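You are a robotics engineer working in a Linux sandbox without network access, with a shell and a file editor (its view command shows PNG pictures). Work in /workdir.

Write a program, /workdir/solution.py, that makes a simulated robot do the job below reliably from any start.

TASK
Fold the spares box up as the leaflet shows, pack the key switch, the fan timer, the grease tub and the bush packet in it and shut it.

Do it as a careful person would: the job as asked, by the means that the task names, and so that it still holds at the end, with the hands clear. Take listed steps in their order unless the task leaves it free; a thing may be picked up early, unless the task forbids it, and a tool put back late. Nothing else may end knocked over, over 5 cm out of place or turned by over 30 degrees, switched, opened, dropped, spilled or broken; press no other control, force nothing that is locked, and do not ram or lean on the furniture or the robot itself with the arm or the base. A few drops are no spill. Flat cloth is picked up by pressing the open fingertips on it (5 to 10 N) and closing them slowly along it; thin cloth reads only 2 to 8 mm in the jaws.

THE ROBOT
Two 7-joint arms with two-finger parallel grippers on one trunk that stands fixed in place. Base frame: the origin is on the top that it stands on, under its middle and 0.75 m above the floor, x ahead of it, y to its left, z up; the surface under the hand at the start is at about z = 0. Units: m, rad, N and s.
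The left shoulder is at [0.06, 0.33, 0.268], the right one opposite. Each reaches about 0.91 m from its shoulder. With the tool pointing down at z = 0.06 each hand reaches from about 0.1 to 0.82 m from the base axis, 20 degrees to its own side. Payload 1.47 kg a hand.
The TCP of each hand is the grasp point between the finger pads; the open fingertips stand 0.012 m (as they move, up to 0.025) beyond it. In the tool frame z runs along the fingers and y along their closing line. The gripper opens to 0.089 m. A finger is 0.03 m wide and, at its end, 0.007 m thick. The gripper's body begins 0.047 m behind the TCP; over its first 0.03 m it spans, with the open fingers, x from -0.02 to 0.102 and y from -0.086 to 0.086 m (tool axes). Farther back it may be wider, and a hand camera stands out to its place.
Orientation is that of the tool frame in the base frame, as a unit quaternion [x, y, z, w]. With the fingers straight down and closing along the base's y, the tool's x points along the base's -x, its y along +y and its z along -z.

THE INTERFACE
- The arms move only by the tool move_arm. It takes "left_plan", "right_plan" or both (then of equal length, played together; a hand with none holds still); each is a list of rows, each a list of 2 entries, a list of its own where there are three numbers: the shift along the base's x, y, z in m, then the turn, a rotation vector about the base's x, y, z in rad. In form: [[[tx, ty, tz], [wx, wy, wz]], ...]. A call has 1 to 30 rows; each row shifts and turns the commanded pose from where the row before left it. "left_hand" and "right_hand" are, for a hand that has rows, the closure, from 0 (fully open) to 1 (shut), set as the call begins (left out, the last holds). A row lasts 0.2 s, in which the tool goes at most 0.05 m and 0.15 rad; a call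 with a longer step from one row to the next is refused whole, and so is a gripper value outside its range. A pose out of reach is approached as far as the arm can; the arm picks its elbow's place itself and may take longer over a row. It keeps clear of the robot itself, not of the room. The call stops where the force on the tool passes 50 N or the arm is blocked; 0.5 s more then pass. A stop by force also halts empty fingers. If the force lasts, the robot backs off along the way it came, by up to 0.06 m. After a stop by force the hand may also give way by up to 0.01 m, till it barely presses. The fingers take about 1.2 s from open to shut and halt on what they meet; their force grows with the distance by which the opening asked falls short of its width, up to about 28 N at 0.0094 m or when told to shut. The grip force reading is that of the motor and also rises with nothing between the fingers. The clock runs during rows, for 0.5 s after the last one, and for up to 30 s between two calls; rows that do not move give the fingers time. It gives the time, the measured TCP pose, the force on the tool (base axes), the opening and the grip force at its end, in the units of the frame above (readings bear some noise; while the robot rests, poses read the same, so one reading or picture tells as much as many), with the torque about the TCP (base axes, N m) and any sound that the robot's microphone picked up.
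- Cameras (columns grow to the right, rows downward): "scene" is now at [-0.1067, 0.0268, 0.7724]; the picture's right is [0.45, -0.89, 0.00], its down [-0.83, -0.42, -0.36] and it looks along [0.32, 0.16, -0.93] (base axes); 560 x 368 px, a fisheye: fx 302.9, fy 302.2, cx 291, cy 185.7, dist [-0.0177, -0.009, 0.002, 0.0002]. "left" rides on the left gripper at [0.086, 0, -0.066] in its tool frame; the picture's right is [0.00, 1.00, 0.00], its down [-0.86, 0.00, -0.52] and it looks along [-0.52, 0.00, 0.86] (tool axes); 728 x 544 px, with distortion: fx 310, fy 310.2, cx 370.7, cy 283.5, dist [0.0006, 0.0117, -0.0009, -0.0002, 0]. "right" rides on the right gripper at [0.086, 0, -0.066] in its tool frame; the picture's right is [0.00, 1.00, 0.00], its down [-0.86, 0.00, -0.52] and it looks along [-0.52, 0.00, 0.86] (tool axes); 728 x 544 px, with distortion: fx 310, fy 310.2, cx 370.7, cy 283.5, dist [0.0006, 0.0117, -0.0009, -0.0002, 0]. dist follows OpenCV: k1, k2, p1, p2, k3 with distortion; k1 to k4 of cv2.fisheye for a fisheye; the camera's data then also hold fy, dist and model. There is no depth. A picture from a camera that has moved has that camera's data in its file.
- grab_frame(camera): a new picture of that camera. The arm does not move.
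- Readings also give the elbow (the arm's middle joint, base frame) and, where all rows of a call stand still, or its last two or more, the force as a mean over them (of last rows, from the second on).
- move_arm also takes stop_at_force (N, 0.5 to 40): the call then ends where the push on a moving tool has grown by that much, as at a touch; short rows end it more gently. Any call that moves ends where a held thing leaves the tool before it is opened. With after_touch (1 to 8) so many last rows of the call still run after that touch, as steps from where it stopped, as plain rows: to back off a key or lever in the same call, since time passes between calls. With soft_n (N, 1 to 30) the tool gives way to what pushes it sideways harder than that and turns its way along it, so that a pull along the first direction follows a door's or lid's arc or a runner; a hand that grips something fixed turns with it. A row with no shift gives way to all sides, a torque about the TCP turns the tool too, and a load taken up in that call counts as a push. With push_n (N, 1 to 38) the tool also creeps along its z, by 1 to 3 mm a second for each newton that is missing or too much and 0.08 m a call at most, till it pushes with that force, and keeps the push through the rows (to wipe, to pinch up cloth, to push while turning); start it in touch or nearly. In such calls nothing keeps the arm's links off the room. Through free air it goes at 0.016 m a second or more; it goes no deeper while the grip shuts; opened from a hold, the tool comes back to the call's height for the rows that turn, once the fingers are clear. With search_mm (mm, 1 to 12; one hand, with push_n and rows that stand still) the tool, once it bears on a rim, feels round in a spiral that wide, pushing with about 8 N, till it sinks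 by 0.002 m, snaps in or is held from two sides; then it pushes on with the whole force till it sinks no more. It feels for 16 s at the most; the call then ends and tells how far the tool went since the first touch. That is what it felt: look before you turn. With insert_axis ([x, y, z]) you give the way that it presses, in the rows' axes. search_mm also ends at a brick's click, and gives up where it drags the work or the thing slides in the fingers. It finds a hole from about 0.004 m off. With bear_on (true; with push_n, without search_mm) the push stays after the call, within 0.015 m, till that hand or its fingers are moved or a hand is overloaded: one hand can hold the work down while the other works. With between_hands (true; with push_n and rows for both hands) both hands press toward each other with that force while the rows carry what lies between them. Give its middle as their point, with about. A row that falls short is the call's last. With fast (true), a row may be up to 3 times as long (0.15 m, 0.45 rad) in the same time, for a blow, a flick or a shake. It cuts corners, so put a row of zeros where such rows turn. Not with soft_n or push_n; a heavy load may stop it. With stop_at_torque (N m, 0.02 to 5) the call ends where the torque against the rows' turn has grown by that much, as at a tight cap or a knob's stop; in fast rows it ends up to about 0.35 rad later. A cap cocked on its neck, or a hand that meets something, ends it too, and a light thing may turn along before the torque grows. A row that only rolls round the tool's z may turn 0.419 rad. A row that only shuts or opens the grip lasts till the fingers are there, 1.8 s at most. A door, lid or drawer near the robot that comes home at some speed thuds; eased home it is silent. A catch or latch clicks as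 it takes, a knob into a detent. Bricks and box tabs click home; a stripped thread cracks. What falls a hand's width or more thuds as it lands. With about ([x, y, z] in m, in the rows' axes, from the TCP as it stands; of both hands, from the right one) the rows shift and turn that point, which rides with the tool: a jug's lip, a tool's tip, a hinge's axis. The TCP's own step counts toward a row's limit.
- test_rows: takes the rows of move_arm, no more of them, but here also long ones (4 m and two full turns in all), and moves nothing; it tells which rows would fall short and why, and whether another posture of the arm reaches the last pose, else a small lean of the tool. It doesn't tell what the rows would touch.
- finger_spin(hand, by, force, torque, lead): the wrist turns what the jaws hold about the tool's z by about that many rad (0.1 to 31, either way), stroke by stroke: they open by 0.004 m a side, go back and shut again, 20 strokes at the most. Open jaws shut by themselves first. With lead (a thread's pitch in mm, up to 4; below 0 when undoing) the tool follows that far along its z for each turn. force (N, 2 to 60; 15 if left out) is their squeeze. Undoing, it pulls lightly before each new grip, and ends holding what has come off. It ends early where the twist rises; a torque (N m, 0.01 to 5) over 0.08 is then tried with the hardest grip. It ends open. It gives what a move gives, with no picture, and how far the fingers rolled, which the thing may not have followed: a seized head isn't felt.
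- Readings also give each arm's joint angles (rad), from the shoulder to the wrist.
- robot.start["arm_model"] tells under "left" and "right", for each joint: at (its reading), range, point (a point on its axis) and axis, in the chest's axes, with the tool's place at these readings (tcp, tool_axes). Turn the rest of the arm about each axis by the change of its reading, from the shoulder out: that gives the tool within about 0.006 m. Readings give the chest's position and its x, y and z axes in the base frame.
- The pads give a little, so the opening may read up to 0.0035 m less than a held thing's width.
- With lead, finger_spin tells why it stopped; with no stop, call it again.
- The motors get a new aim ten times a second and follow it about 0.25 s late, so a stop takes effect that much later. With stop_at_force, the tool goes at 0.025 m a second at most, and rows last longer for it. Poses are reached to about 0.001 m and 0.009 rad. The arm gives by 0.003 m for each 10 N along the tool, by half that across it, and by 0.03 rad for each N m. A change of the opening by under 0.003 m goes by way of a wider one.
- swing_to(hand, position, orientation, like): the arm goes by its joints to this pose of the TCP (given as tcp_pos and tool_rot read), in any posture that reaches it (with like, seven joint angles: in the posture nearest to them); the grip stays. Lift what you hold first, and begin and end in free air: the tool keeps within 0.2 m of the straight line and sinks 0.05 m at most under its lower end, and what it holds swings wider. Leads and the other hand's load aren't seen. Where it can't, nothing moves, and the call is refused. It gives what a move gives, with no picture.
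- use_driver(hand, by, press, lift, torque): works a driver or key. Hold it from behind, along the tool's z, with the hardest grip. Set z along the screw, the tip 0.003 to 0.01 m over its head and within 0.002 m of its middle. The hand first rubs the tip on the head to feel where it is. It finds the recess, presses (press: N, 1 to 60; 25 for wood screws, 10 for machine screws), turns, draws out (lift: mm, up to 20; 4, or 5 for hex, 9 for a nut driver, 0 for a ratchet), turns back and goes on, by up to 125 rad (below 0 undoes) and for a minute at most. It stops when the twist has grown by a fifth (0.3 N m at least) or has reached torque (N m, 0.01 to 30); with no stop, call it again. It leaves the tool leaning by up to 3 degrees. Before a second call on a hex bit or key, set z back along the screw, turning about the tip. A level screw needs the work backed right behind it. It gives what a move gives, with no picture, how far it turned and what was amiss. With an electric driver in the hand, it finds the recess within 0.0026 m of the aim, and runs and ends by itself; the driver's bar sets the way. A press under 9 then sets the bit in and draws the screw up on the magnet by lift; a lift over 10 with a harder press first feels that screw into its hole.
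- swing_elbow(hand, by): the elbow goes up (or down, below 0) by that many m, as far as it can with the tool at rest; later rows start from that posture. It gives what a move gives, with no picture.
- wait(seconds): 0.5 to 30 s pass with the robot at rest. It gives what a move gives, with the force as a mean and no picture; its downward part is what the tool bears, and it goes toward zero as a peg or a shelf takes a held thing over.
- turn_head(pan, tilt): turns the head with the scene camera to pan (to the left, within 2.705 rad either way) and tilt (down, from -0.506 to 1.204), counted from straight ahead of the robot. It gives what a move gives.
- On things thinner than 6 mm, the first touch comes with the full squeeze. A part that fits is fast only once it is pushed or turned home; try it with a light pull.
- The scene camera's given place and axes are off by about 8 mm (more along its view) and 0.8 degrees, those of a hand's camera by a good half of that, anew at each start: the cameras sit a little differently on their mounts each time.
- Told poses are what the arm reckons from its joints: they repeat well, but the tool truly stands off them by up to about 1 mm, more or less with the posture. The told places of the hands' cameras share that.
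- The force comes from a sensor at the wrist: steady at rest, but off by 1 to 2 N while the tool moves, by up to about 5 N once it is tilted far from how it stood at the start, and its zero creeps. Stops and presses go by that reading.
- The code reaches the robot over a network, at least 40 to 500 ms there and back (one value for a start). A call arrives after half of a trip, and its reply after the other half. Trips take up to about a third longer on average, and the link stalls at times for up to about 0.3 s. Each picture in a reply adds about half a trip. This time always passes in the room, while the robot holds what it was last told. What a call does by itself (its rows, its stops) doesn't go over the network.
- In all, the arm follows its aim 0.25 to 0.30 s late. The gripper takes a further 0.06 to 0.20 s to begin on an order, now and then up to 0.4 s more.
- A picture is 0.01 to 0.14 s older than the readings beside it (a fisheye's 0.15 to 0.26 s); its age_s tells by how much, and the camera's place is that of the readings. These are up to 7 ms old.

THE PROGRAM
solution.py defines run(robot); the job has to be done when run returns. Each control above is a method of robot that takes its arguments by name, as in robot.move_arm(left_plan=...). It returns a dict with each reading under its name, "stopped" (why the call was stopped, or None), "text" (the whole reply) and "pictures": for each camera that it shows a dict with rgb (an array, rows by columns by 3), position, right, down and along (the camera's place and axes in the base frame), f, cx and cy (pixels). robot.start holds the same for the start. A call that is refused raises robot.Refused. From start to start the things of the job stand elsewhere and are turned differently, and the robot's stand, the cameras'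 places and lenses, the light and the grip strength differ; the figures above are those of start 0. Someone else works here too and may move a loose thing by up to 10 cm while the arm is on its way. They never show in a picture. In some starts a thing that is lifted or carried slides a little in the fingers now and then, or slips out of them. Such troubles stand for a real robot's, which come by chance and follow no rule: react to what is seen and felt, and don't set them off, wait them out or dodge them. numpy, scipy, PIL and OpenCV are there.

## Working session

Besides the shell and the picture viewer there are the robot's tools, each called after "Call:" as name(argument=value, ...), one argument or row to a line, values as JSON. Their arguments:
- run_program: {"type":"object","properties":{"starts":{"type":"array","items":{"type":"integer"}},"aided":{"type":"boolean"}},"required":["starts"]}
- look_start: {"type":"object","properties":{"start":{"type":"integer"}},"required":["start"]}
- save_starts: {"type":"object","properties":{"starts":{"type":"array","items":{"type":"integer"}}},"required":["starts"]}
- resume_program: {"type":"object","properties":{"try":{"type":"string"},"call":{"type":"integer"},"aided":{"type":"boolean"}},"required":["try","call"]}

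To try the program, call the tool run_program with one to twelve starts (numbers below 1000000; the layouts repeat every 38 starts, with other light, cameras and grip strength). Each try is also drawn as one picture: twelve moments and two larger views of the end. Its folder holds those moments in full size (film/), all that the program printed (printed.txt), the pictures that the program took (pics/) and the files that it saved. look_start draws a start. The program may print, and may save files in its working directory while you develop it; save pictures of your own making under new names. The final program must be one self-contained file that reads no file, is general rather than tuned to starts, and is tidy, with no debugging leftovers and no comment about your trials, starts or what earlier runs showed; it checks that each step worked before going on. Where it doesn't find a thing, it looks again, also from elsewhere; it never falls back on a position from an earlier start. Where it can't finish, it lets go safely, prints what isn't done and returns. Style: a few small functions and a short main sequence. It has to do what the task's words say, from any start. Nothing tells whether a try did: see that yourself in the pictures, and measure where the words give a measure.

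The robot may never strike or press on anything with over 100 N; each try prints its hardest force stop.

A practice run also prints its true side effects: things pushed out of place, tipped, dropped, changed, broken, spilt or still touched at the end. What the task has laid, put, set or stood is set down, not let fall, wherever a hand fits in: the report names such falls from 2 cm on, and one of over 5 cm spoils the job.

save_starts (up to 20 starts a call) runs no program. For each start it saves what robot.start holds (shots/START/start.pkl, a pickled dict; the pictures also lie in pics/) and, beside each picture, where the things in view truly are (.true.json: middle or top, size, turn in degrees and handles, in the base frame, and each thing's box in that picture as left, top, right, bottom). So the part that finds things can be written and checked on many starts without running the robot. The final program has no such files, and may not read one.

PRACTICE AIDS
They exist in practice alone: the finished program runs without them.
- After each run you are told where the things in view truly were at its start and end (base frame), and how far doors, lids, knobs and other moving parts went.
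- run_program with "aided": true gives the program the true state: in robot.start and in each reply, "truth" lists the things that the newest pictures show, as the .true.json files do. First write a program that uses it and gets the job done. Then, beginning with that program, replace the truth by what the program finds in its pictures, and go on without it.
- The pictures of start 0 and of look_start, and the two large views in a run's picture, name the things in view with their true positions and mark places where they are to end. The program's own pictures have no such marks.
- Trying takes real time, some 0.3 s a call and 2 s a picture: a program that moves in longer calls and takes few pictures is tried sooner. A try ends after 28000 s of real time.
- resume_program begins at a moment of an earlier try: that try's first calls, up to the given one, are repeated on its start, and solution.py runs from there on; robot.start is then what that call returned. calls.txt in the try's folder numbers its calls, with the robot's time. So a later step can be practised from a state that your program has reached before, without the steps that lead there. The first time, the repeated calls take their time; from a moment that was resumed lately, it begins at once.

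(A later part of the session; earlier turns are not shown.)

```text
truly, parts that move: spares box lid turns from 90 (shut) to 0 (open) degrees: 0 at the start, -0.2 to 17.2 on the way, 5 at the end; spares box right lid wing turns from 90 (shut) to 0 (open) degrees: 0 at the start, -0.1 to 147.9 on the way, 86.8 at the end; spares box back wall turns from 90 (shut) to 0 (open) degrees: -0 at the start, -0.7 to 90.6 on the way, 42.4 at the end; spares box right back ear turns from 90 (shut) to 0 (open) degrees: 0 at the start, -24 to 149.5 on the way, 85.2 at the end; spares box lid flap turns from 90 (shut) to 0 (open) degrees: 0 at the start, 0 to 134.8 on the way, 78 at the end; spares box left lid wing turns from 90 (shut) to 0 (open) degrees: 0 at the start, -0.1 to 150.3 on the way, 86.3 at the end; spares box right side turns from 90 (shut) to 0 (open) degrees: 0 at the start, 0 to 144.7 on the way, 89.1 at the end; spares box left back ear turns from 90 (shut) to 0 (open) degrees: 0 at the start, -27.9 to 163 on the way, 92.9 at the end
Stopped, as the grease tub could not be packed. Not done: pack it, shut it.

start 1084: the program ran to its end; ended at 1125 s after 554 calls; force stops 0; side effects: none; picture: runs/061_start1084/film.png
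truly, at the start (base frame, m): spares box middle [0.208, 0.154, 0.002], turned -175.0 degrees; key switch middle [0.173, 0.508, 0.022], turned -3.0 degrees; spares box inside top [0.208, 0.152, 0.003], turned -175.0 degrees; fan timer middle [0.163, 0.599, 0.024], turned -3.0 degrees; grease tub middle [0.258, 0.599, 0.022], turned -3.0 degrees; bush packet middle [0.27, 0.508, 0.019], turned 87.0 degrees; box leaflet middle [0.598, 0.246, 0.133], turned -94.0 degrees; spares box left back ear middle [0.325, 0.07, 0.002], turned to 0.0 degrees (shut 90.0, open 0.0); spares box left side middle [0.317, 0.163, 0.002], turned to 0.0 degrees (shut 90.0, open 0.0); spares box left lid wing middle [0.323, -0.023, 0.002], turned to 0.0 degrees (shut 90.0, open 0.0); rim cap middle [0.442, 0.07, 0.645], turned -90.0 degrees; rim cap middle [0.442, 0.025, 0.645], turned -90.0 degrees; spares box left front ear middle [0.308, 0.26, 0.002], turned to -0.0 degrees (shut 90.0, open 0.0); spinner nut middle [0.522, 0.125, 0.649], turned -90.0 degrees; spares box back wall middle [0.216, 0.06, 0.002], turned to -0.0 degrees (shut 90.0, open 0.0); fan vane middle [0.442, 0.14, 0.655], turned 0.0 degrees
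truly, at the end (base frame, m): spares box middle [0.36, 0.196, 0.002], turned 179.0 degrees; spares box inside top [0.36, 0.194, 0.003], turned 179.0 degrees; spares box wall top middle [0.361, 0.264, 0.047], turned to 86.2 degrees (shut 90.0, open 0.0); spares box lid middle [0.36, 0.189, 0.045], turned to 94.0 degrees (shut 90.0, open 0.0); spares box lid flap middle [0.361, 0.256, 0.025], turned to 85.7 degrees (shut 90.0, open 0.0); spares box inner wall middle [0.361, 0.26, 0.025], turned to 92.8 degrees (shut 90.0, open 0.0); spares box front wall middle [0.361, 0.267, 0.024], turned to 89.4 degrees (shut 90.0, open 0.0); spares box back wall middle [0.359, 0.123, 0.024], turned to 87.5 degrees (shut 90.0, open 0.0); spares box left lid wing middle [0.442, 0.19, 0.028], turned to 87.6 degrees (shut 90.0, open 0.0); spares box right lid wing middle [0.277, 0.192, 0.028], turned to 87.6 degrees (shut 90.0, open 0.0); spares box left side middle [0.447, 0.195, 0.024], turned to 89.5 degrees (shut 90.0, open 0.0); spares box right side middle [0.273, 0.197, 0.024], turned to 89.4 degrees (shut 90.0, open 0.0); box leaflet middle [0.598, 0.246, 0.133], turned -94.0 degrees; blue work shorts middle [0.39, -0.255, 0.029], its own corners (two of the hem, then the upper outer ends) [[0.356, -0.301, 0.002], [0.452, -0.29, 0.001], [0.458, -0.295, 0.035], [0.391, -0.342, 0.001]], the middle of its top edge [0.478, -0.242, 0.056], 24% lying open; rim cap middle [0.442, 0.025, 0.645], turned -90.0 degrees; rim cap middle [0.442, 0.07, 0.645], turned -90.0 degrees
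truly, parts that move: spares box left back ear turns from 90 (shut) to 0 (open) degrees: 0 at the start, -27.9 to 166.6 on the way, 91.1 at the end; spares box left side turns from 90 (shut) to 0 (open) degrees: 0 at the start, -0.1 to 146.7 on the way, 89.5 at the end; spares box left lid wing turns from 90 (shut) to 0 (open) degrees: 0 at the start, 0 to 150 on the way, 87.6 at the end; spares box left front ear turns from 90 (shut) to 0 (open) degrees: -0 at the start, -27.9 to 171.9 on the way, 89.6 at the end; spares box back wall turns from 90 (shut) to 0 (open) degrees: -0 at the start, -0.6 to 90.7 on the way, 87.5 at the end; spares box lid turns from 90 (shut) to 0 (open) degrees: 0 at the start, -0.3 to 94 on the way, 94 at the end; spares box front wall turns from 90 (shut) to 0 (open) degrees: -0 at the start, -0 to 91.5 on the way, 89.4 at the end; spares box right back ear turns from 90 (shut) to 0 (open) degrees: 0 at the start, -21.8 to 149.6 on the way, 89.4 at the end

start 1123: the program ran to its end; ended at 1084 s after 513 calls; force stops 0; side effects: none; picture: runs/061_start1123/film.png
truly, at the start (base frame, m): spares box middle [0.225, 0.11, 0.002], turned -132.0 degrees; key switch middle [0.238, 0.579, 0.022], turned -173.0 degrees; spares box inside top [0.226, 0.109, 0.003], turned -132.0 degrees; fan timer middle [0.264, 0.492, 0.024], turned -173.0 degrees; grease tub middle [0.17, 0.476, 0.022], turned -173.0 degrees; bush packet middle [0.143, 0.563, 0.019], turned -83.0 degrees; spares box left lid wing middle [0.429, 0.059, 0.003], turned to -0.0 degrees (shut 90.0, open 0.0); spares box lid flap middle [0.423, -0.069, 0.004], turned to 0.0 degrees (shut 90.0, open 0.0); spares box lid middle [0.361, -0.013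, 0.003], turned to 0.4 degrees (shut 90.0, open 0.0); box leaflet middle [0.579, 0.193, 0.133], turned -82.0 degrees; spares box left back ear middle [0.367, 0.128, 0.002], turned to -0.0 degrees (shut 90.0, open 0.0); spares box back wall middle [0.295, 0.047, 0.002], turned to 0.3 degrees (shut 90.0, open 0.0); spares box right lid wing middle [0.296, -0.088, 0.003], turned to -0.0 degrees (shut 90.0, open 0.0); spares tray middle [0.21, 0.526, 0.007], turned -173.0 degrees; blue work shorts middle [0.39, -0.255, 0.029], its own corners (two of the hem, then the upper outer ends) [[0.356, -0.301, 0.002], [0.452, -0.29, 0.001], [0.458, -0.296, 0.035], [0.391, -0.342, 0.001]], the middle of its top edge [0.479, -0.244, 0.055], 24% lying open; spares box right back ear middle [0.221, -0.034, 0.002], turned to -0.0 degrees (shut 90.0, open 0.0)
truly, at the end (base frame, m): spares box middle [0.356, 0.2, 0.002], turned 180.0 degrees; spares box inside top [0.356, 0.198, 0.003], turned 180.0 degrees; spares box wall top middle [0.357, 0.268, 0.047], turned to 87.1 degrees (shut 90.0, open 0.0); spares box lid middle [0.356, 0.193, 0.044], turned to 94.8 degrees (shut 90.0, open 0.0); spares box inner wall middle [0.357, 0.265, 0.025], turned to 92.0 degrees (shut 90.0, open 0.0); spares box front wall middle [0.357, 0.272, 0.024], turned to 89.4 degrees (shut 90.0, open 0.0); spares box lid flap middle [0.357, 0.26, 0.023], turned to 84.9 degrees (shut 90.0, open 0.0); spares box back wall middle [0.356, 0.127, 0.024], turned to 87.6 degrees (shut 90.0, open 0.0); spares box right lid wing middle [0.273, 0.196, 0.027], turned to 87.6 degrees (shut 90.0, open 0.0); spares box left lid wing middle [0.439, 0.194, 0.027], turned to 88.0 degrees (shut 90.0, open 0.0); spares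 box right side middle [0.27, 0.201, 0.024], turned to 89.6 degrees (shut 90.0, open 0.0); spares box left side middle [0.443, 0.199, 0.024], turned to 89.7 degrees (shut 90.0, open 0.0); box leaflet middle [0.579, 0.193, 0.133], turned -82.0 degrees; blue work shorts middle [0.395, -0.221, 0.026], its own corners (two of the hem, then the upper outer ends) [[0.368, -0.266, 0.001], [0.444, -0.281, 0.001], [0.445, -0.275, 0.04], [0.39, -0.329, 0.01]], the middle of its top edge [0.483, -0.226, 0.047], 25% lying open; spares tray middle [0.21, 0.526, 0.007], turned -173.0 degrees; rim cap middle [0.442, 0.025, 0.645], turned -90.0 degrees
truly, parts that move: spares box left lid wing turns from 90 (shut) to 0 (open) degrees: -0 at the start, -0 to 149.5 on the way, 88 at the end; spares box lid flap turns from 90 (shut) to 0 (open) degrees: 0 at the start, 0 to 133.8 on the way, 84.9 at the end; spares box lid turns from 90 (shut) to 0 (open) degrees: 0.4 at the start, -0.4 to 94.8 on the way, 94.8 at the end; spares box left back ear turns from 90 (shut) to 0 (open) degrees: -0 at the start, -27.9 to 170.3 on the way, 91.6 at the end; spares box back wall turns from 90 (shut) to 0 (open) degrees: 0.3 at the start, -1.2 to 90.8 on the way, 87.6 at the end; spares box right lid wing turns from 90 (shut) to 0 (open) degrees: -0 at the start, -0.1 to 149.1 on the way, 87.6 at the end; spares box right back ear turns from 90 (shut) to 0 (open) degrees: -0 at the start, -23 to 149.6 on the way, 89.4 at the end; spares box right side turns from 90 (shut) to 0 (open) degrees: -0 at the start, -0 to 144.3 on the way, 89.6 at the end

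start 1168: the program ran to its end; ended at 1115 s after 536 calls; force stops 0; side effects: none; picture: runs/061_start1168/film.png
truly, at the start (base frame, m): spares box middle [0.119, 0.163, 0.002], turned -175.0 degrees; key switch middle [0.252, 0.646, 0.022], turned -175.0 degrees; spares box inside top [0.119, 0.162, 0.003], turned -175.0 degrees; fan timer middle [0.275, 0.558, 0.024], turned -175.0 degrees; grease tub middle [0.181, 0.544, 0.022], turned -175.0 degrees; bush packet middle [0.156, 0.632, 0.019], turned -85.0 degrees; spares tray middle [0.222, 0.593, 0.007], turned -175.0 degrees; box leaflet middle [0.59, 0.2, 0.133], turned -93.0 degrees; spares box left back ear middle [0.236, 0.08, 0.002], turned to 0.0 degrees (shut 90.0, open 0.0); spares box left lid wing middle [0.234, -0.013, 0.002], turned to 0.0 degrees (shut 90.0, open 0.0); spares box left side middle [0.228, 0.173, 0.002], turned to 0.0 degrees (shut 90.0, open 0.0); rim cap middle [0.442, 0.025, 0.645], turned -90.0 degrees; rim cap middle [0.442, 0.07, 0.645], turned -90.0 degrees; rim cap middle [0.442, -0.02, 0.645], turned -90.0 degrees; fan vane middle [0.442, 0.14, 0.655], turned 0.0 degrees; hub cap middle [0.44, -0.085, 0.649], turned -90.0 degrees
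truly, at the end (base frame, m): spares box inside top [0.358, 0.198, 0.003], turned 180.0 degrees; spares box wall top middle [0.358, 0.269, 0.047], turned to 86.4 degrees (shut 90.0, open 0.0); spares box lid middle [0.358, 0.194, 0.044], turned to 94.1 degrees (shut 90.0, open 0.0); spares box inner wall middle [0.358, 0.265, 0.025], turned to 92.6 degrees (shut 90.0, open 0.0); spares box front wall middle [0.358, 0.272, 0.024], turned to 89.4 degrees (shut 90.0, open 0.0); spares box lid flap middle [0.358, 0.261, 0.023], turned to 85.8 degrees (shut 90.0, open 0.0); spares box back wall middle [0.357, 0.128, 0.024], turned to 88.3 degrees (shut 90.0, open 0.0); spares box right lid wing middle [0.275, 0.196, 0.027], turned to 87.6 degrees (shut 90.0, open 0.0); spares box left lid wing middle [0.44, 0.196, 0.027], turned to 87.6 degrees (shut 90.0, open 0.0); spares box right side middle [0.271, 0.2, 0.024], turned to 89.5 degrees (shut 90.0, open 0.0); spares box left side middle [0.444, 0.2, 0.024], turned to 89.8 degrees (shut 90.0, open 0.0); box leaflet middle [0.59, 0.2, 0.133], turned -93.0 degrees; blue work shorts middle [0.39, -0.255, 0.029], its own corners (two of the hem, then the upper outer ends) [[0.356, -0.301, 0.002], [0.452, -0.29, 0.001], [0.458, -0.295, 0.035], [0.391, -0.342, 0.001]], the middle of its top edge [0.479, -0.243, 0.055], 24% lying open; rim cap middle [0.442, 0.025, 0.645], turned -90.0 degrees; rim cap middle [0.442, 0.07, 0.645], turned -90.0 degrees; rim cap middle [0.442, -0.02, 0.645], turned -90.0 degrees
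truly, parts that move: spares box left back ear turns from 90 (shut) to 0 (open) degrees: 0 at the start, -26.5 to 170.9 on the way, 93 at the end; spares box left lid wing turns from 90 (shut) to 0 (open) degrees: 0 at the start, 0 to 149 on the way, 87.6 at the end; spares box left side turns from 90 (shut) to 0 (open) degrees: 0 at the start, -0.1 to 145.7 on the way, 89.8 at the end; spares box back wall turns from 90 (shut) to 0 (open) degrees: -0 at the start, -0.7 to 90.8 on the way, 88.3 at the end; spares box lid turns from 90 (shut) to 0 (open) degrees: 0 at the start, -0.3 to 94.1 on the way, 94.1 at the end; spares box lid flap turns from 90 (shut) to 0 (open) degrees: 0 at the start, 0 to 135.2 on the way, 85.8 at the end; spares box left front ear turns from 90 (shut) to 0 (open) degrees: -0 at the start, -26.5 to 167.4 on the way, 89.6 at the end; spares box right lid wing turns from 90 (shut) to 0 (open) degrees: 0 at the start, 0 to 148.5 on the way, 87.6 at the end

start 1207: the program ran to its end; ended at 1246 s after 594 calls; force stops 0; side effects: none; picture: runs/061_start1207/film.png
truly, at the start (base frame, m): spares box middle [0.129, -0.16, 0.002], turned -88.0 degrees; key switch middle [0.305, 0.176, 0.022], turned 165.0 degrees; spares box inside top [0.131, -0.16, 0.003], turned -88.0 degrees; fan timer middle [0.297, 0.085, 0.024], turned 165.0 degrees; grease tub middle [0.204, 0.104, 0.022], turned 165.0 degrees; bush packet middle [0.21, 0.195, 0.019], turned -105.0 degrees; spares box left lid wing middle [0.312, -0.055, 0.002], turned to 0.0 degrees (shut 90.0, open 0.0); rim cap middle [0.392, 0.14, 0.645], turned -90.0 degrees; rim cap middle [0.392, 0.185, 0.645], turned -90.0 degrees; spares tray middle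 [0.259, 0.136, 0.007], turned 165.0 degrees; rim cap middle [0.392, 0.23, 0.645], turned -90.0 degrees; box leaflet middle [0.535, -0.149, 0.133], turned -102.0 degrees; spares box left back ear middle [0.219, -0.048, 0.002], turned to 0.0 degrees (shut 90.0, open 0.0); fan vane middle [0.392, -0.07, 0.655], turned 0.0 degrees; spares box lid middle [0.312, -0.154, 0.002], turned to 0.0 degrees (shut 90.0, open 0.0); fan vane middle [0.392, 0.0, 0.655], turned 0.0 degrees
truly, at the end (base frame, m): spares box inside top [0.334, -0.105, 0.003], turned 169.0 degrees; spares box wall top middle [0.347, -0.036, 0.047], turned to 85.8 degrees (shut 90.0, open 0.0); spares box lid middle [0.333, -0.11, 0.043], turned to 95.4 degrees (shut 90.0, open 0.0); spares box inner wall middle [0.346, -0.04, 0.025], turned to 93.3 degrees (shut 90.0, open 0.0); spares box front wall middle [0.347, -0.033, 0.024], turned to 89.4 degrees (shut 90.0, open 0.0); spares box lid flap middle [0.345, -0.044, 0.022], turned to 84.2 degrees (shut 90.0, open 0.0); spares box back wall middle [0.321, -0.175, 0.024], turned to 87.4 degrees (shut 90.0, open 0.0); spares box right lid wing middle [0.252, -0.093, 0.026], turned to 87.6 degrees (shut 90.0, open 0.0); spares box left lid wing middle [0.415, -0.123, 0.026], turned to 87.6 degrees (shut 90.0, open 0.0); spares box right side middle [0.249, -0.087, 0.024], turned to 89.7 degrees (shut 90.0, open 0.0); spares box left side middle [0.419, -0.119, 0.024], turned to 89.7 degrees (shut 90.0, open 0.0); box leaflet middle [0.535, -0.149, 0.133], turned -102.0 degrees; spares tray middle [0.259, 0.136, 0.007], turned 165.0 degrees; rim cap middle [0.392, -0.28, 0.645], turned -90.0 degrees; fan vane middle [0.392, -0.07, 0.655], turned 0.0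 degrees; fan vane middle [0.392, 0.0, 0.655], turned 0.0 degrees
truly, parts that move: spares box left lid wing turns from 90 (shut) to 0 (open) degrees: 0 at the start, 0 to 149 on the way, 87.6 at the end; spares box left back ear turns from 90 (shut) to 0 (open) degrees: 0 at the start, -27.9 to 168.4 on the way, 89.4 at the end; spares box lid turns from 90 (shut) to 0 (open) degrees: 0 at the start, -0.1 to 95.4 on the way, 95.4 at the end; spares box lid flap turns from 90 (shut) to 0 (open) degrees: 0 at the start, 0 to 134.8 on the way, 84.2 at the end; spares box back wall turns from 90 (shut) to 0 (open) degrees: -0 at the start, -0.6 to 90.8 on the way, 87.4 at the end; spares box left side turns from 90 (shut) to 0 (open) degrees: 0 at the start, 0 to 146.7 on the way, 89.7 at the end; spares box right lid wing turns from 90 (shut) to 0 (open) degrees: 0 at the start, 0 to 149.2 on the way, 87.6 at the end; spares box right back ear turns from 90 (shut) to 0 (open) degrees: 0 at the start, -27.2 to 160 on the way, 89.4 at the end

start 1219: the program ran to its end; ended at 977 s after 531 calls; force stops 0; side effects: none; picture: runs/061_start1219/film.png
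truly, at the start (base frame, m): spares box middle [0.221, -0.109, 0.002], turned 142.0 degrees; key switch middle [0.324, 0.34, 0.022], turned 168.0 degrees; spares box inside top [0.22, -0.111, 0.003], turned 142.0 degrees; fan timer middle [0.319, 0.249, 0.024], turned 168.0 degrees; grease tub middle [0.225, 0.264, 0.022], turned 168.0 degrees; bush packet middle [0.228, 0.356, 0.019], turned -102.0 degrees; spares box inner wall middle [0.311, 0.005, 0.002], turned to 0.0 degrees (shut 90.0, open 0.0); spares box wall top middle [0.295, -0.015, 0.002], turned to -0.0 degrees (shut 90.0, open 0.0); spares box front wall middle [0.279, -0.035, 0.002], turned to -0.0 degrees (shut 90.0, open 0.0); spares box left front ear middle [0.366, -0.101, 0.002], turned to -0.0 degrees (shut 90.0, open 0.0); box leaflet middle [0.577, -0.154, 0.133], turned -88.0 degrees; spares box right front ear middle [0.195, 0.034, 0.002], turned to -0.0 degrees (shut 90.0, open 0.0); fan vane middle [0.442, 0.05, 0.655], turned 0.0 degrees; fan vane middle [0.442, 0.12, 0.655], turned 0.0 degrees; fan vane middle [0.442, -0.02, 0.655], turned 0.0 degrees; rim cap middle [0.442, 0.19, 0.645], turned -90.0 degrees
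truly, at the end (base frame, m): spares box inside top [0.356, 0.057, 0.003], turned 179.0 degrees; spares box wall top middle [0.357, 0.128, 0.047], turned to 86.1 degrees (shut 90.0, open 0.0); spares box lid middle [0.356, 0.053, 0.045], turned to 92.8 degrees (shut 90.0, open 0.0); spares box lid flap middle [0.357, 0.12, 0.025], turned to 87.1 degrees (shut 90.0, open 0.0); spares box inner wall middle [0.357, 0.124, 0.025], turned to 93.0 degrees (shut 90.0, open 0.0); spares box front wall middle [0.357, 0.131, 0.024], turned to 89.4 degrees (shut 90.0, open 0.0); spares box back wall middle [0.355, -0.013, 0.024], turned to 88.4 degrees (shut 90.0, open 0.0); spares box right lid wing middle [0.273, 0.056, 0.028], turned to 87.6 degrees (shut 90.0, open 0.0); spares box left lid wing middle [0.438, 0.054, 0.028], turned to 87.6 degrees (shut 90.0, open 0.0); spares box right side middle [0.269, 0.06, 0.024], turned to 89.3 degrees (shut 90.0, open 0.0); spares box left side middle [0.442, 0.058, 0.024], turned to 89.5 degrees (shut 90.0, open 0.0); box leaflet middle [0.577, -0.154, 0.133], turned -88.0 degrees; spares tray middle [0.279, 0.298, 0.007], turned 168.0 degrees; rim cap middle [0.442, 0.19, 0.645], turned -90.0 degrees; fan vane middle [0.442, 0.12, 0.655], turned 0.0 degrees; fan vane middle [0.442, -0.09, 0.655], turned 0.0 degrees
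truly, parts that move: spares box inner wall turns from 90 (shut) to 0 (open) degrees: 0 at the start, 0 to 109.2 on the way, 93 at the end; spares box wall top turns from 90 (shut) to 0 (open) degrees: -0 at the start, -0.1 to 98 on the way, 86.1 at the end; spares box front wall turns from 90 (shut) to 0 (open) degrees: -0 at the start, -0 to 92 on the way, 89.4 at the end; spares box left front ear turns from 90 (shut) to 0 (open) degrees: -0 at the start, -29.7 to 168.3 on the way, 89.6 at the end; spares box right front ear turns from 90 (shut) to 0 (open) degrees: -0 at the start, -22.9 to 157.2 on the way, 89.6 at the end; spares box right side turns from 90 (shut) to 0 (open) degrees: 0 at the start, 0 to 144.4 on the way, 89.3 at the end; spares box left side turns from 90 (shut) to 0 (open) degrees: 0 at the start, 0 to 147.2 on the way, 89.5 at the end; spares box back wall turns from 90 (shut) to 0 (open) degrees: -0 at the start, -0.2 to 90.8 on the way, 88.4 at the end

start 1269: the program ran to its end; ended at 1173 s after 574 calls; force stops 0; side effects: none; picture: runs/061_start1269/film.png
truly, at the start (base frame, m): spares box middle [0.142, -0.171, 0.002], turned -103.0 degrees; key switch middle [0.258, 0.062, 0.022], turned 83.0 degrees; spares box inside top [0.144, -0.172, 0.003], turned -103.0 degrees; fan timer middle [0.167, 0.058, 0.024], turned 83.0 degrees; grease tub middle [0.173, 0.153, 0.022], turned 83.0 degrees; bush packet middle [0.264, 0.159, 0.019], turned 173.0 degrees; box leaflet middle [0.623, -0.216, 0.133], turned -93.0 degrees; spares box lid flap middle [0.403, -0.232, 0.002], turned to 0.0 degrees (shut 90.0, open 0.0); spares box left lid wing middle [0.346, -0.117, 0.002], turned to 0.0 degrees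 (shut 90.0, open 0.0); spares box lid middle [0.321, -0.213, 0.002], turned to 0.0 degrees (shut 90.0, open 0.0); spares box right lid wing middle [0.301, -0.31, 0.002], turned to 0.0 degrees (shut 90.0, open 0.0); spares box left back ear middle [0.258, -0.086, 0.002], turned to 0.0 degrees (shut 90.0, open 0.0); spares box back wall middle [0.234, -0.193, 0.002], turned to -0.0 degrees (shut 90.0, open 0.0); spares tray middle [0.212, 0.103, 0.007], turned 83.0 degrees; spares box right back ear middle [0.209, -0.299, 0.002], turned to 0.0 degrees (shut 90.0, open 0.0); fan vane middle [0.442, -0.19, 0.655], turned 0.0 degrees
truly, at the end (base frame, m): spares box inside top [0.359, -0.108, 0.003], turned 179.0 degrees; spares box wall top middle [0.36, -0.037, 0.047], turned to 85.1 degrees (shut 90.0, open 0.0); spares box lid middle [0.359, -0.113, 0.044], turned to 95.0 degrees (shut 90.0, open 0.0); spares box inner wall middle [0.36, -0.041, 0.025], turned to 94.0 degrees (shut 90.0, open 0.0); spares box front wall middle [0.36, -0.034, 0.024], turned to 89.4 degrees (shut 90.0, open 0.0); spares box lid flap middle [0.36, -0.046, 0.023], turned to 84.6 degrees (shut 90.0, open 0.0); spares box back wall middle [0.358, -0.178, 0.024], turned to 87.3 degrees (shut 90.0, open 0.0); spares box right lid wing middle [0.276, -0.11, 0.027], turned to 87.6 degrees (shut 90.0, open 0.0); spares box left lid wing middle [0.442, -0.112, 0.027], turned to 87.6 degrees (shut 90.0, open 0.0); spares box right side middle [0.272, -0.105, 0.024], turned to 89.6 degrees (shut 90.0, open 0.0); spares box left side middle [0.446, -0.107, 0.024], turned to 89.7 degrees (shut 90.0, open 0.0); box leaflet middle [0.623, -0.216, 0.133], turned -93.0 degrees; spares tray middle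 [0.212, 0.103, 0.007], turned 83.0 degrees; rim cap middle [0.442, -0.33, 0.645], turned -90.0 degrees; fan vane middle [0.442, -0.05, 0.655], turned 0.0 degrees; fan vane middle [0.442, -0.26, 0.655], turned 0.0 degrees
truly, parts that move: spares box lid flap turns from 90 (shut) to 0 (open) degrees: 0 at the start, 0 to 135.9 on the way, 84.6 at the end; spares box left lid wing turns from 90 (shut) to 0 (open) degrees: 0 at the start, 0 to 149.2 on the way, 87.6 at the end; spares box lid turns from 90 (shut) to 0 (open) degrees: 0 at the start, -0.2 to 95 on the way, 95 at the end; spares box right lid wing turns from 90 (shut) to 0 (open) degrees: 0 at the start, 0 to 145.9 on the way, 87.6 at the end; spares box left back ear turns from 90 (shut) to 0 (open) degrees: 0 at the start, -27.9 to 166.3 on the way, 89.4 at the end; spares box back wall turns from 90 (shut) to 0 (open) degrees: -0 at the start, -0.2 to 90.7 on the way, 87.3 at the end; spares box right back ear turns from 90 (shut) to 0 (open) degrees: 0 at the start, -19.2 to 160.1 on the way, 89.4 at the end; spares box left side turns from 90 (shut) to 0 (open) degrees: 0 at the start, -0.1 to 146.8 on the way, 89.7 at the end

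start 1315: the program ran to its end; ended at 1192 s after 595 calls; force stops 0; side effects: none; picture: runs/061_start1315/film.png
truly, at the start (base frame, m): spares box middle [0.189, -0.158, 0.002], turned -62.0 degrees; key switch middle [0.23, 0.217, 0.022], turned 17.0 degrees; spares box inside top [0.19, -0.157, 0.003], turned -62.0 degrees; fan timer middle [0.189, 0.299, 0.024], turned 17.0 degrees; grease tub middle [0.278, 0.332, 0.022], turned 17.0 degrees; bush packet middle [0.321, 0.251, 0.019], turned 107.0 degrees; box leaflet middle [0.586, -0.001, 0.133], turned -83.0 degrees; spares box lid flap middle [0.426, -0.033, 0.002], turned to 0.0 degrees (shut 90.0, open 0.0); spares box lid middle [0.351, -0.072, 0.002], turned to 0.0 degrees (shut 90.0, open 0.0); spares box left lid wing middle [0.307, 0.017, 0.002], turned to 0.0 degrees (shut 90.0, open 0.0); spares box right lid wing middle [0.399, -0.158, 0.002], turned to 0.0 degrees (shut 90.0, open 0.0); spares box back wall middle [0.272, -0.114, 0.002], turned to -0.0 degrees (shut 90.0, open 0.0); spares box left back ear middle [0.221, -0.017, 0.002], turned to 0.0 degrees (shut 90.0, open 0.0); spares tray middle [0.248, 0.276, 0.007], turned 17.0 degrees; fan head tray middle [0.56, -0.02, 0.645], turned -90.0 degrees; spares box right back ear middle [0.322, -0.21, 0.002], turned to 0.0 degrees (shut 90.0, open 0.0)
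truly, at the end (base frame, m): spares box inside top [0.357, 0.057, 0.003], turned 180.0 degrees; spares box wall top middle [0.357, 0.128, 0.047], turned to 86.1 degrees (shut 90.0, open 0.0); spares box lid middle [0.357, 0.052, 0.045], turned to 94.3 degrees (shut 90.0, open 0.0); spares box lid flap middle [0.357, 0.119, 0.025], turned to 85.4 degrees (shut 90.0, open 0.0); spares box inner wall middle [0.357, 0.124, 0.025], turned to 93.0 degrees (shut 90.0, open 0.0); spares box front wall middle [0.357, 0.131, 0.024], turned to 89.4 degrees (shut 90.0, open 0.0); spares box back wall middle [0.357, -0.014, 0.024], turned to 87.3 degrees (shut 90.0, open 0.0); spares box right lid wing middle [0.275, 0.055, 0.028], turned to 89.0 degrees (shut 90.0, open 0.0); spares box left lid wing middle [0.44, 0.054, 0.028], turned to 87.6 degrees (shut 90.0, open 0.0); spares box right side middle [0.271, 0.059, 0.024], turned to 89.5 degrees (shut 90.0, open 0.0); spares box left side middle [0.444, 0.059, 0.024], turned to 89.5 degrees (shut 90.0, open 0.0); box leaflet middle [0.586, -0.001, 0.133], turned -83.0 degrees; spares tray middle [0.248, 0.276, 0.007], turned 17.0 degrees; rim cap middle [0.442, 0.19, 0.645], turned -90.0 degrees; fan vane middle [0.442, -0.09, 0.655], turned 0.0 degrees; fan vane middle [0.442, 0.12, 0.655], turned 0.0 degrees
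truly, parts that move: spares box lid flap turns from 90 (shut) to 0 (open) degrees: 0 at the start, 0 to 134.5 on the way, 85.4 at the end; spares box lid turns from 90 (shut) to 0 (open) degrees: 0 at the start, -0.3 to 94.3 on the way, 94.3 at the end; spares box left lid wing turns from 90 (shut) to 0 (open) degrees: 0 at the start, 0 to 148.4 on the way, 87.6 at the end; spares box right lid wing turns from 90 (shut) to 0 (open) degrees: 0 at the start, -0.2 to 151 on the way, 89 at the end; spares box back wall turns from 90 (shut) to 0 (open) degrees: -0 at the start, -0.2 to 90.8 on the way, 87.3 at the end; spares box left back ear turns from 90 (shut) to 0 (open) degrees: 0 at the start, -27.9 to 168.2 on the way, 89.4 at the end; spares box right back ear turns from 90 (shut) to 0 (open) degrees: 0 at the start, -24.3 to 155.9 on the way, 89.4 at the end; spares box left side turns from 90 (shut) to 0 (open) degrees: 0 at the start, 0 to 146.6 on the way, 89.5 at the end

start 1360: the program ran to its end; ended at 1109 s after 513 calls; force stops 0; side effects: none; picture: runs/061_start1360/film.png
truly, at the start (base frame, m): spares box middle [0.284, -0.212, 0.002], turned 164.0 degrees; key switch middle [0.261, 0.158, 0.022], turned -91.0 degrees; spares box inside top [0.283, -0.214, 0.003], turned 164.0 degrees; fan timer middle [0.351, 0.172, 0.024], turned -91.0 degrees; grease tub middle [0.355, 0.077, 0.022], turned -91.0 degrees; bush packet middle [0.264, 0.061, 0.019], turned -1.0 degrees; box leaflet middle [0.574, -0.271, 0.133], turned -101.0 degrees; spares box left front ear middle [0.415, -0.149, 0.002], turned to -0.0 degrees (shut 90.0, open 0.0); spares box left side middle [0.389, -0.242, 0.002], turned to 0.0 degrees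 (shut 90.0, open 0.0); spares box front wall middle [0.31, -0.122, 0.002], turned to -0.0 degrees (shut 90.0, open 0.0); spares box wall top middle [0.317, -0.097, 0.002], turned to -0.0 degrees (shut 90.0, open 0.0); spares box inner wall middle [0.324, -0.072, 0.002], turned to 0.0 degrees (shut 90.0, open 0.0); spares box left back ear middle [0.362, -0.332, 0.002], turned to 0.0 degrees (shut 90.0, open 0.0); spares tray middle [0.31, 0.123, 0.007], turned -91.0 degrees; spares box back wall middle [0.258, -0.303, 0.002], turned to -0.0 degrees (shut 90.0, open 0.0); spares box right front ear middle [0.206, -0.089, 0.002], turned to -0.0 degrees (shut 90.0, open 0.0)
truly, at the end (base frame, m): spares box inside top [0.355, -0.077, 0.003], turned 178.0 degrees; spares box wall top middle [0.357, -0.006, 0.047], turned to 85.1 degrees (shut 90.0, open 0.0); spares box lid middle [0.355, -0.082, 0.044], turned to 95.0 degrees (shut 90.0, open 0.0); spares box inner wall middle [0.357, -0.01, 0.025], turned to 94.0 degrees (shut 90.0, open 0.0); spares box front wall middle [0.357, -0.003, 0.024], turned to 89.4 degrees (shut 90.0, open 0.0); spares box lid flap middle [0.357, -0.015, 0.023], turned to 84.6 degrees (shut 90.0, open 0.0); spares box back wall middle [0.353, -0.148, 0.024], turned to 87.3 degrees (shut 90.0, open 0.0); spares box right lid wing middle [0.272, -0.078, 0.027], turned to 87.6 degrees (shut 90.0, open 0.0); spares box left lid wing middle [0.437, -0.082, 0.027], turned to 87.6 degrees (shut 90.0, open 0.0); spares box right side middle [0.268, -0.073, 0.024], turned to 89.6 degrees (shut 90.0, open 0.0); spares box left side middle [0.441, -0.077, 0.024], turned to 89.8 degrees (shut 90.0, open 0.0); box leaflet middle [0.574, -0.271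, 0.133], turned -101.0 degrees; spares tray middle [0.31, 0.123, 0.007], turned -91.0 degrees; fan vane middle [0.442, -0.05, 0.655], turned 0.0 degrees; fan vane middle [0.442, 0.02, 0.655], turned 0.0 degrees; fan vane middle [0.442, -0.26, 0.655], turned 0.0 degrees
truly, parts that move: spares box left front ear turns from 90 (shut) to 0 (open) degrees: -0 at the start, -27.9 to 166.8 on the way, 89.6 at the end; spares box left side turns from 90 (shut) to 0 (open) degrees: 0 at the start, 0 to 146.6 on the way, 89.8 at the end; spares box front wall turns from 90 (shut) to 0 (open) degrees: -0 at the start, -0 to 91.5 on the way, 89.4 at the end; spares box wall top turns from 90 (shut) to 0 (open) degrees: -0 at the start, -0.1 to 97.7 on the way, 85.1 at the end; spares box inner wall turns from 90 (shut) to 0 (open) degrees: 0 at the start, 0 to 108.7 on the way, 94 at the end; spares box left back ear turns from 90 (shut) to 0 (open) degrees: 0 at the start, -27.9 to 171.3 on the way, 89.4 at the end; spares box back wall turns from 90 (shut) to 0 (open) degrees: -0 at the start, -0.2 to 90.8 on the way, 87.3 at the end; spares box right front ear turns from 90 (shut) to 0 (open) degrees: -0 at the start, -26.7 to 151.4 on the way, 89.6 at the end

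start 1402: the program ran to its end; ended at 951 s after 530 calls; force stops 0; side effects: none; picture: runs/061_start1402/film.png
truly, at the start (base frame, m): spares box middle [0.191, -0.11, 0.002], turned -78.0 degrees; key switch middle [0.283, 0.133, 0.022], turned 76.0 degrees; spares box inside top [0.193, -0.11, 0.003], turned -78.0 degrees; fan timer middle [0.192, 0.14, 0.024], turned 76.0 degrees; grease tub middle [0.209, 0.233, 0.022], turned 76.0 degrees; bush packet middle [0.301, 0.229, 0.019], turned 166.0 degrees; spares box left lid wing middle [0.352, 0.026, 0.002], turned to 0.0 degrees (shut 90.0, open 0.0); spares box left back ear middle [0.26, 0.016, 0.002], turned to 0.0 degrees (shut 90.0, open 0.0); spares box lid middle [0.37, -0.071, 0.002], turned to 0.0 degrees (shut 90.0, open 0.0); spares box back wall middle [0.284, -0.09, 0.002], turned to -0.0 degrees (shut 90.0, open 0.0); spares tray middle [0.242, 0.179, 0.007], turned 76.0 degrees; fan vane middle [0.442, -0.05, 0.655], turned 0.0 degrees; fan vane middle [0.442, 0.02, 0.655], turned 0.0 degrees; rim cap middle [0.442, 0.09, 0.645], turned -90.0 degrees; fan vane middle [0.442, -0.12, 0.655], turned 0.0 degrees; spares box lid flap middle [0.453, -0.053, 0.002], turned to 0.0 degrees (shut 90.0, open 0.0)
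truly, at the end (base frame, m): spares box inside top [0.358, -0.029, 0.003], turned 180.0 degrees; spares box wall top middle [0.358, 0.041, 0.047], turned to 84.5 degrees (shut 90.0, open 0.0); spares box lid middle [0.358, -0.034, 0.043], turned to 95.0 degrees (shut 90.0, open 0.0); spares box inner wall middle [0.358, 0.037, 0.025], turned to 94.5 degrees (shut 90.0, open 0.0); spares box front wall middle [0.358, 0.044, 0.024], turned to 89.4 degrees (shut 90.0, open 0.0); spares box lid flap middle [0.358, 0.033, 0.022], turned to 84.7 degrees (shut 90.0, open 0.0); spares box back wall middle [0.358, -0.1, 0.024], turned to 87.7 degrees (shut 90.0, open 0.0); spares box right lid wing middle [0.275, -0.032, 0.026], turned to 87.6 degrees (shut 90.0, open 0.0); spares box left lid wing middle [0.441, -0.033, 0.026], turned to 87.6 degrees (shut 90.0, open 0.0); spares box right side middle [0.271, -0.027, 0.024], turned to 89.7 degrees (shut 90.0, open 0.0); spares box left side middle [0.445, -0.028, 0.024], turned to 89.8 degrees (shut 90.0, open 0.0); box leaflet middle [0.6, -0.241, 0.133], turned -98.0 degrees; spares tray middle [0.242, 0.179, 0.007], turned 76.0 degrees; rim cap middle [0.442, 0.09, 0.645], turned -90.0 degrees; fan vane middle [0.442, 0.02, 0.655], turned 0.0 degrees; fan vane middle [0.442, -0.19, 0.655], turned 0.0 degrees
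truly, parts that move: spares box left lid wing turns from 90 (shut) to 0 (open) degrees: 0 at the start, 0 to 149 on the way, 87.6 at the end; spares box left back ear turns from 90 (shut) to 0 (open) degrees: 0 at the start, -27.9 to 169 on the way, 91.9 at the end; spares box lid turns from 90 (shut) to 0 (open) degrees: 0 at the start, -0.2 to 95 on the way, 95 at the end; spares box back wall turns from 90 (shut) to 0 (open) degrees: -0 at the start, -0.4 to 90.8 on the way, 87.7 at the end; spares box lid flap turns from 90 (shut) to 0 (open) degrees: 0 at the start, 0 to 135.3 on the way, 84.7 at the end; spares box left side turns from 90 (shut) to 0 (open) degrees: 0 at the start, -0.1 to 146.3 on the way, 89.8 at the end; spares box right lid wing turns from 90 (shut) to 0 (open) degrees: 0 at the start, -0.2 to 147.7 on the way, 87.6 at the end; spares box right back ear turns from 90 (shut) to 0 (open) degrees: 0 at the start, -26.7 to 158.5 on the way, 89.9 at the end
```

```bash
cd /workdir; cmp solution.py /tmp/final_061.py && echo same; ls runs/061_start1043 runs/061_start1043/pics; cat runs/061_start1043/printed.txt
```

```text
same
runs/061_start1043:
calls.txt
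film
film.png
pics
printed.txt
solution.py

runs/061_start1043/pics:
000_left.json
000_left.png
000_right.json
000_right.png
000_scene.json
000_scene.png
007_left.json
007_left.png
008_right.json
008_right.png
013_left.json
013_left.png
014_right.json
014_right.png
015_scene.json
015_scene.png
021_left.json
021_left.png
022_right.json
022_right.png
027_right.json
027_right.png
040_right.json
040_right.png
044_right.json
044_right.png
057_right.json
057_right.png
060_right.json
060_right.png
071_right.json
071_right.png
074_right.json
074_right.png
085_right.json
085_right.png
089_right.json
089_right.png
093_right.json
093_right.png
096_right.json
096_right.png
101_left.json
101_left.png
104_left.json
104_left.png
109_left.json
109_left.png
114_left.json
114_left.png
115_right.json
115_right.png
146_left.json
146_left.png
147_right.json
147_right.png
156_left.json
156_left.png
157_right.json
157_right.png
188_left.json
188_left.png
189_right.json
189_right.png
200_left.json
200_left.png
201_right.json
201_right.png
212_left.json
212_left.png
213_right.json
213_right.png
225_left.json
225_left.png
226_right.json
226_right.png
237_left.json
237_left.png
238_right.json
238_right.png
301_left.json
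301_left.png
302_right.json
302_right.png
311_left.json
311_left.png
312_right.json
312_right.png
341_left.json
341_left.png
342_right.json
342_right.png
352_left.json
352_left.png
353_right.json
353_right.png
382_left.json
382_left.png
383_right.json
383_right.png
413_left.json
413_left.png
414_right.json
414_right.png
435_left.json
435_left.png
436_right.json
436_right.png
455_left.json
455_left.png
456_right.json
456_right.png
460_left.json
460_left.png
463_left.json
463_left.png
465_left.json
465_left.png
468_left.json
468_left.png
471_left.json
471_left.png
474_left.json
474_left.png
476_left.json
476_left.png
488_left.json
488_left.png
489_right.json
489_right.png
493_left.json
493_left.png
497_left.json
497_left.png
499_left.json
499_left.png
502_left.json
502_left.png
504_left.json
504_left.png
507_left.json
507_left.png
509_left.json
509_left.png
521_left.json
521_left.png
522_right.json
522_right.png
527_left.json
527_left.png
530_left.json
530_left.png
532_left.json
532_left.png
543_left.json
543_left.png
544_right.json
544_right.png
548_left.json
548_left.png
554_left.json
554_left.png
555_right.json
555_right.png
560_left.json
560_left.png
563_left.json
563_left.png
565_left.json
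565_left.png
577_left.json
577_left.png
578_right.json
578_right.png
583_left.json
583_left.png
589_left.json
589_left.png
590_right.json
590_right.png
594_left.json
594_left.png
599_left.json
599_left.png
600_right.json
600_right.png
604_left.json
604_left.png
609_left.json
609_left.png
610_right.json
610_right.png
613_left.json
613_left.png
617_left.json
617_left.png
618_right.json
618_right.png
622_left.json
622_left.png
628_left.json
628_left.png
629_right.json
629_right.png
633_left.json
633_left.png
638_left.json
638_left.png
639_right.json
639_right.png
Stopped, as the grease tub could not be packed. Not done: pack it, shut it.
```

View /workdir/runs/061_start1043/film.png

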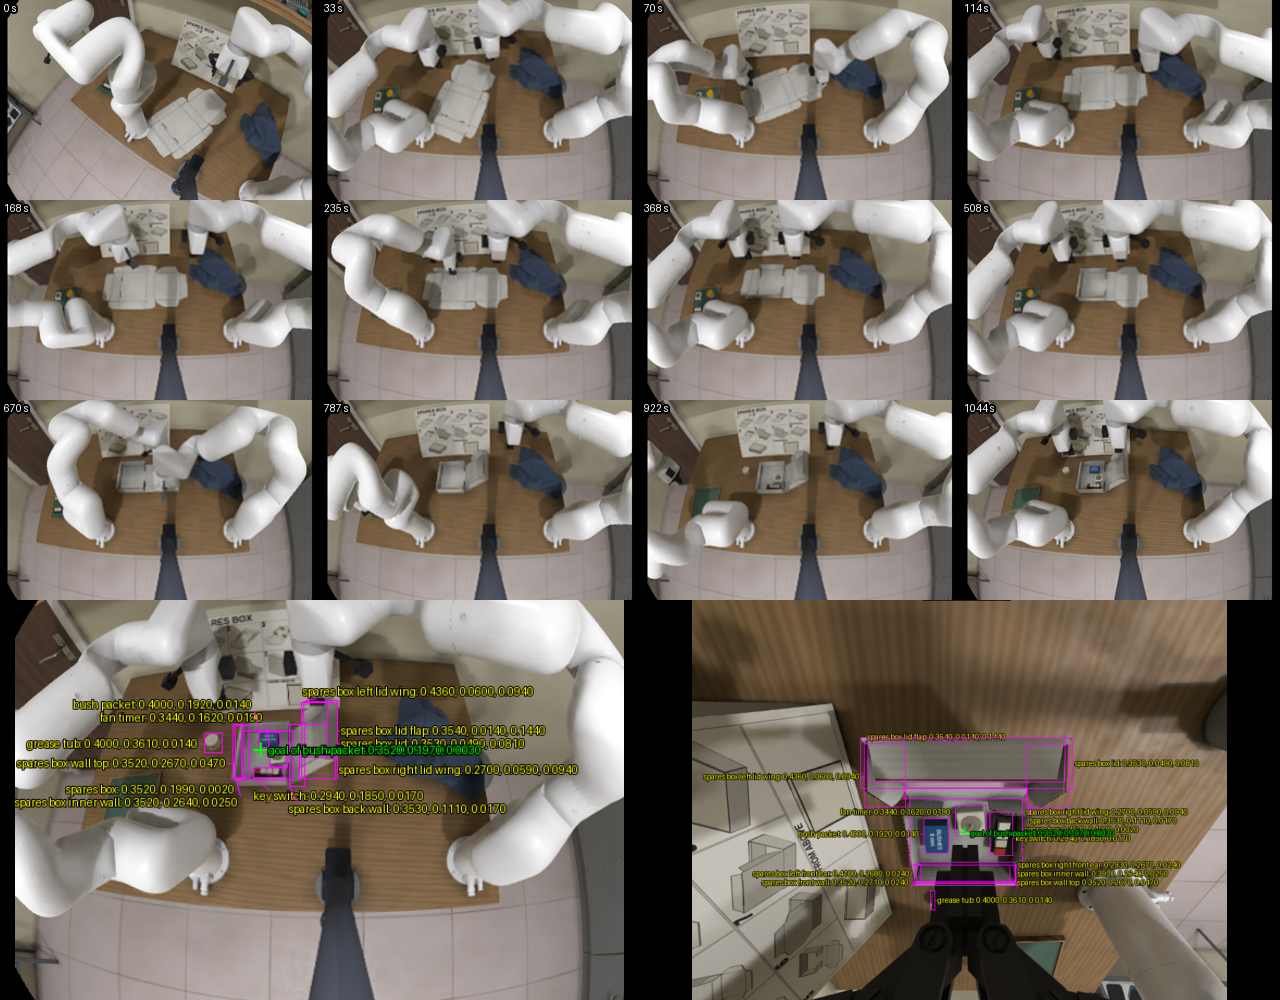

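```bash
cd /workdir; cat > /tmp/m.py <<'E'
from PIL import Image, ImageDraw
import sys
ids=['527','530','532','543','548','554','583','589','594','599','604','613']
W,H=485,362
im=Image.new('RGB',(W*3,H*4))
for i,k in enumerate(ids):
    p=Image.open(f'runs/061_start1043/pics/{k}_left.png').resize((W,H))
    ImageDraw.Draw(p).text((5,5),k,fill='red')
    im.paste(p,((i%3)*W,(i//3)*H))
im.save('/tmp/m1043.png')
E
python3 /tmp/m.py; sed -n 520,560p runs/061_start1043/calls.txt | cut -c1-200; cat src/26_things.py
```

```text
520 954.1 s move_arm
521 955.9 s swing_to
522 957.4 s swing_to
523 957.6 s grab_frame
524 957.9 s grab_frame
525 962.1 s move_arm
526 963.0 s move_arm
527 964.9 s swing_to
528 966.1 s swing_to
529 966.3 s grab_frame
530 967.4 s move_arm
531 970.9 s move_arm
532 971.8 s move_arm
533 973.7 s swing_to
534 973.9 s grab_frame
535 974.2 s grab_frame
536 978.0 s move_arm
537 978.9 s move_arm
538 980.3 s swing_to
539 980.5 s grab_frame
540 981.6 s move_arm
541 984.7 s move_arm
542 985.6 s move_arm
543 987.1 s swing_to
544 987.3 s grab_frame
545 987.6 s grab_frame
546 991.8 s move_arm
547 992.7 s move_arm
548 994.5 s swing_to
549 994.6 s grab_frame
550 995.8 s move_arm
551 999.3 s move_arm
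552 1000.2 s move_arm
553 1002.0 s swing_to
554 1002.1 s grab_frame
555 1002.5 s grab_frame
556 1005.6 s move_arm
557 1006.5 s move_arm
558 1006.7 s grab_frame
559 1007.8 s move_arm
560 1010.1 s move_arm


# The things to pack

def oblong(length, width):
    return across([(length / 2, -width / 2), (length / 2, width / 2)])


def pale(view):
    return ramp(view.colour, 0.28, 0.16) * ramp(view.light / (cv2.blur(view.light, (75, 75)) + 1), 1.0, 1.2)


def keys(view):
    red = ramp(-view.tint[..., 1], 0.12, 0.25)
    return cv2.morphologyEx(np.maximum(pale(view), red), cv2.MORPH_CLOSE, np.ones((5, 5)))


def yellow(view):
    return ramp(view.tint @ [-0.35, 1], 0.01, 0.07) * ramp(view.tint @ [1, -1], 0.03, 0.12)


def blue(view):
    matt = ramp(-view.tint[..., 0] - np.abs(view.tint[..., 1]), 0.1, 0.25)
    return np.maximum(matt, ndimage.binary_fill_holes(ndimage.binary_closing(matt > 0.5, iterations=6)))


# What marks a thing's top, the top's outline and height, the turn after which it looks the same,
# the thing's width between the jaws and its place in the box.
Thing = namedtuple('Thing', 'marks outline height period width slot')
THINGS = {
    'key switch': Thing(keys, oblong(64, 16), 26, 180, 26, (-56, -12)),
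    'fan timer': Thing(pale, oblong(40, 40), 18, 90, 44, (-5, -38)),
    'grease tub': Thing(yellow, 21 * unit(np.arange(0, 360, 15)).T, 27, 30, 46, (-5, 19)),
    'bush packet': Thing(blue, oblong(53, 33), 18, 180, 36, (51, -10)),
}
# The edge of the tub's lid, as it shows from straight above where the tub lies on its side.
LID_EDGE = Thing(yellow, oblong(9, 42), 26, 180, 46, None)


def search_thing(view, thing, allowed):
    """The place of a thing's top among the allowed cells, or None where the view doesn't show one."""
    evidence = from_above([view], thing.marks, TRAY_FLOOR + thing.height)
    found, merit = search_shape(evidence, [thing.outline], range(0, thing.period, 5), 2, allowed)
    log('  thing', found, 100 * merit)
    return found if merit > 0.25 else None


def still_there(view, thing, found):
    """Whether the view shows the thing where it was found."""
    evidence = from_above([view], thing.marks, TRAY_FLOOR + thing.height)
    merit = search_shape(evidence, [thing.outline], found[2:], 0, distance(GROUND[..., :2], found[:2]) < 6)[1]
    log('  still', 100 * merit)
    return merit > 0.68
```

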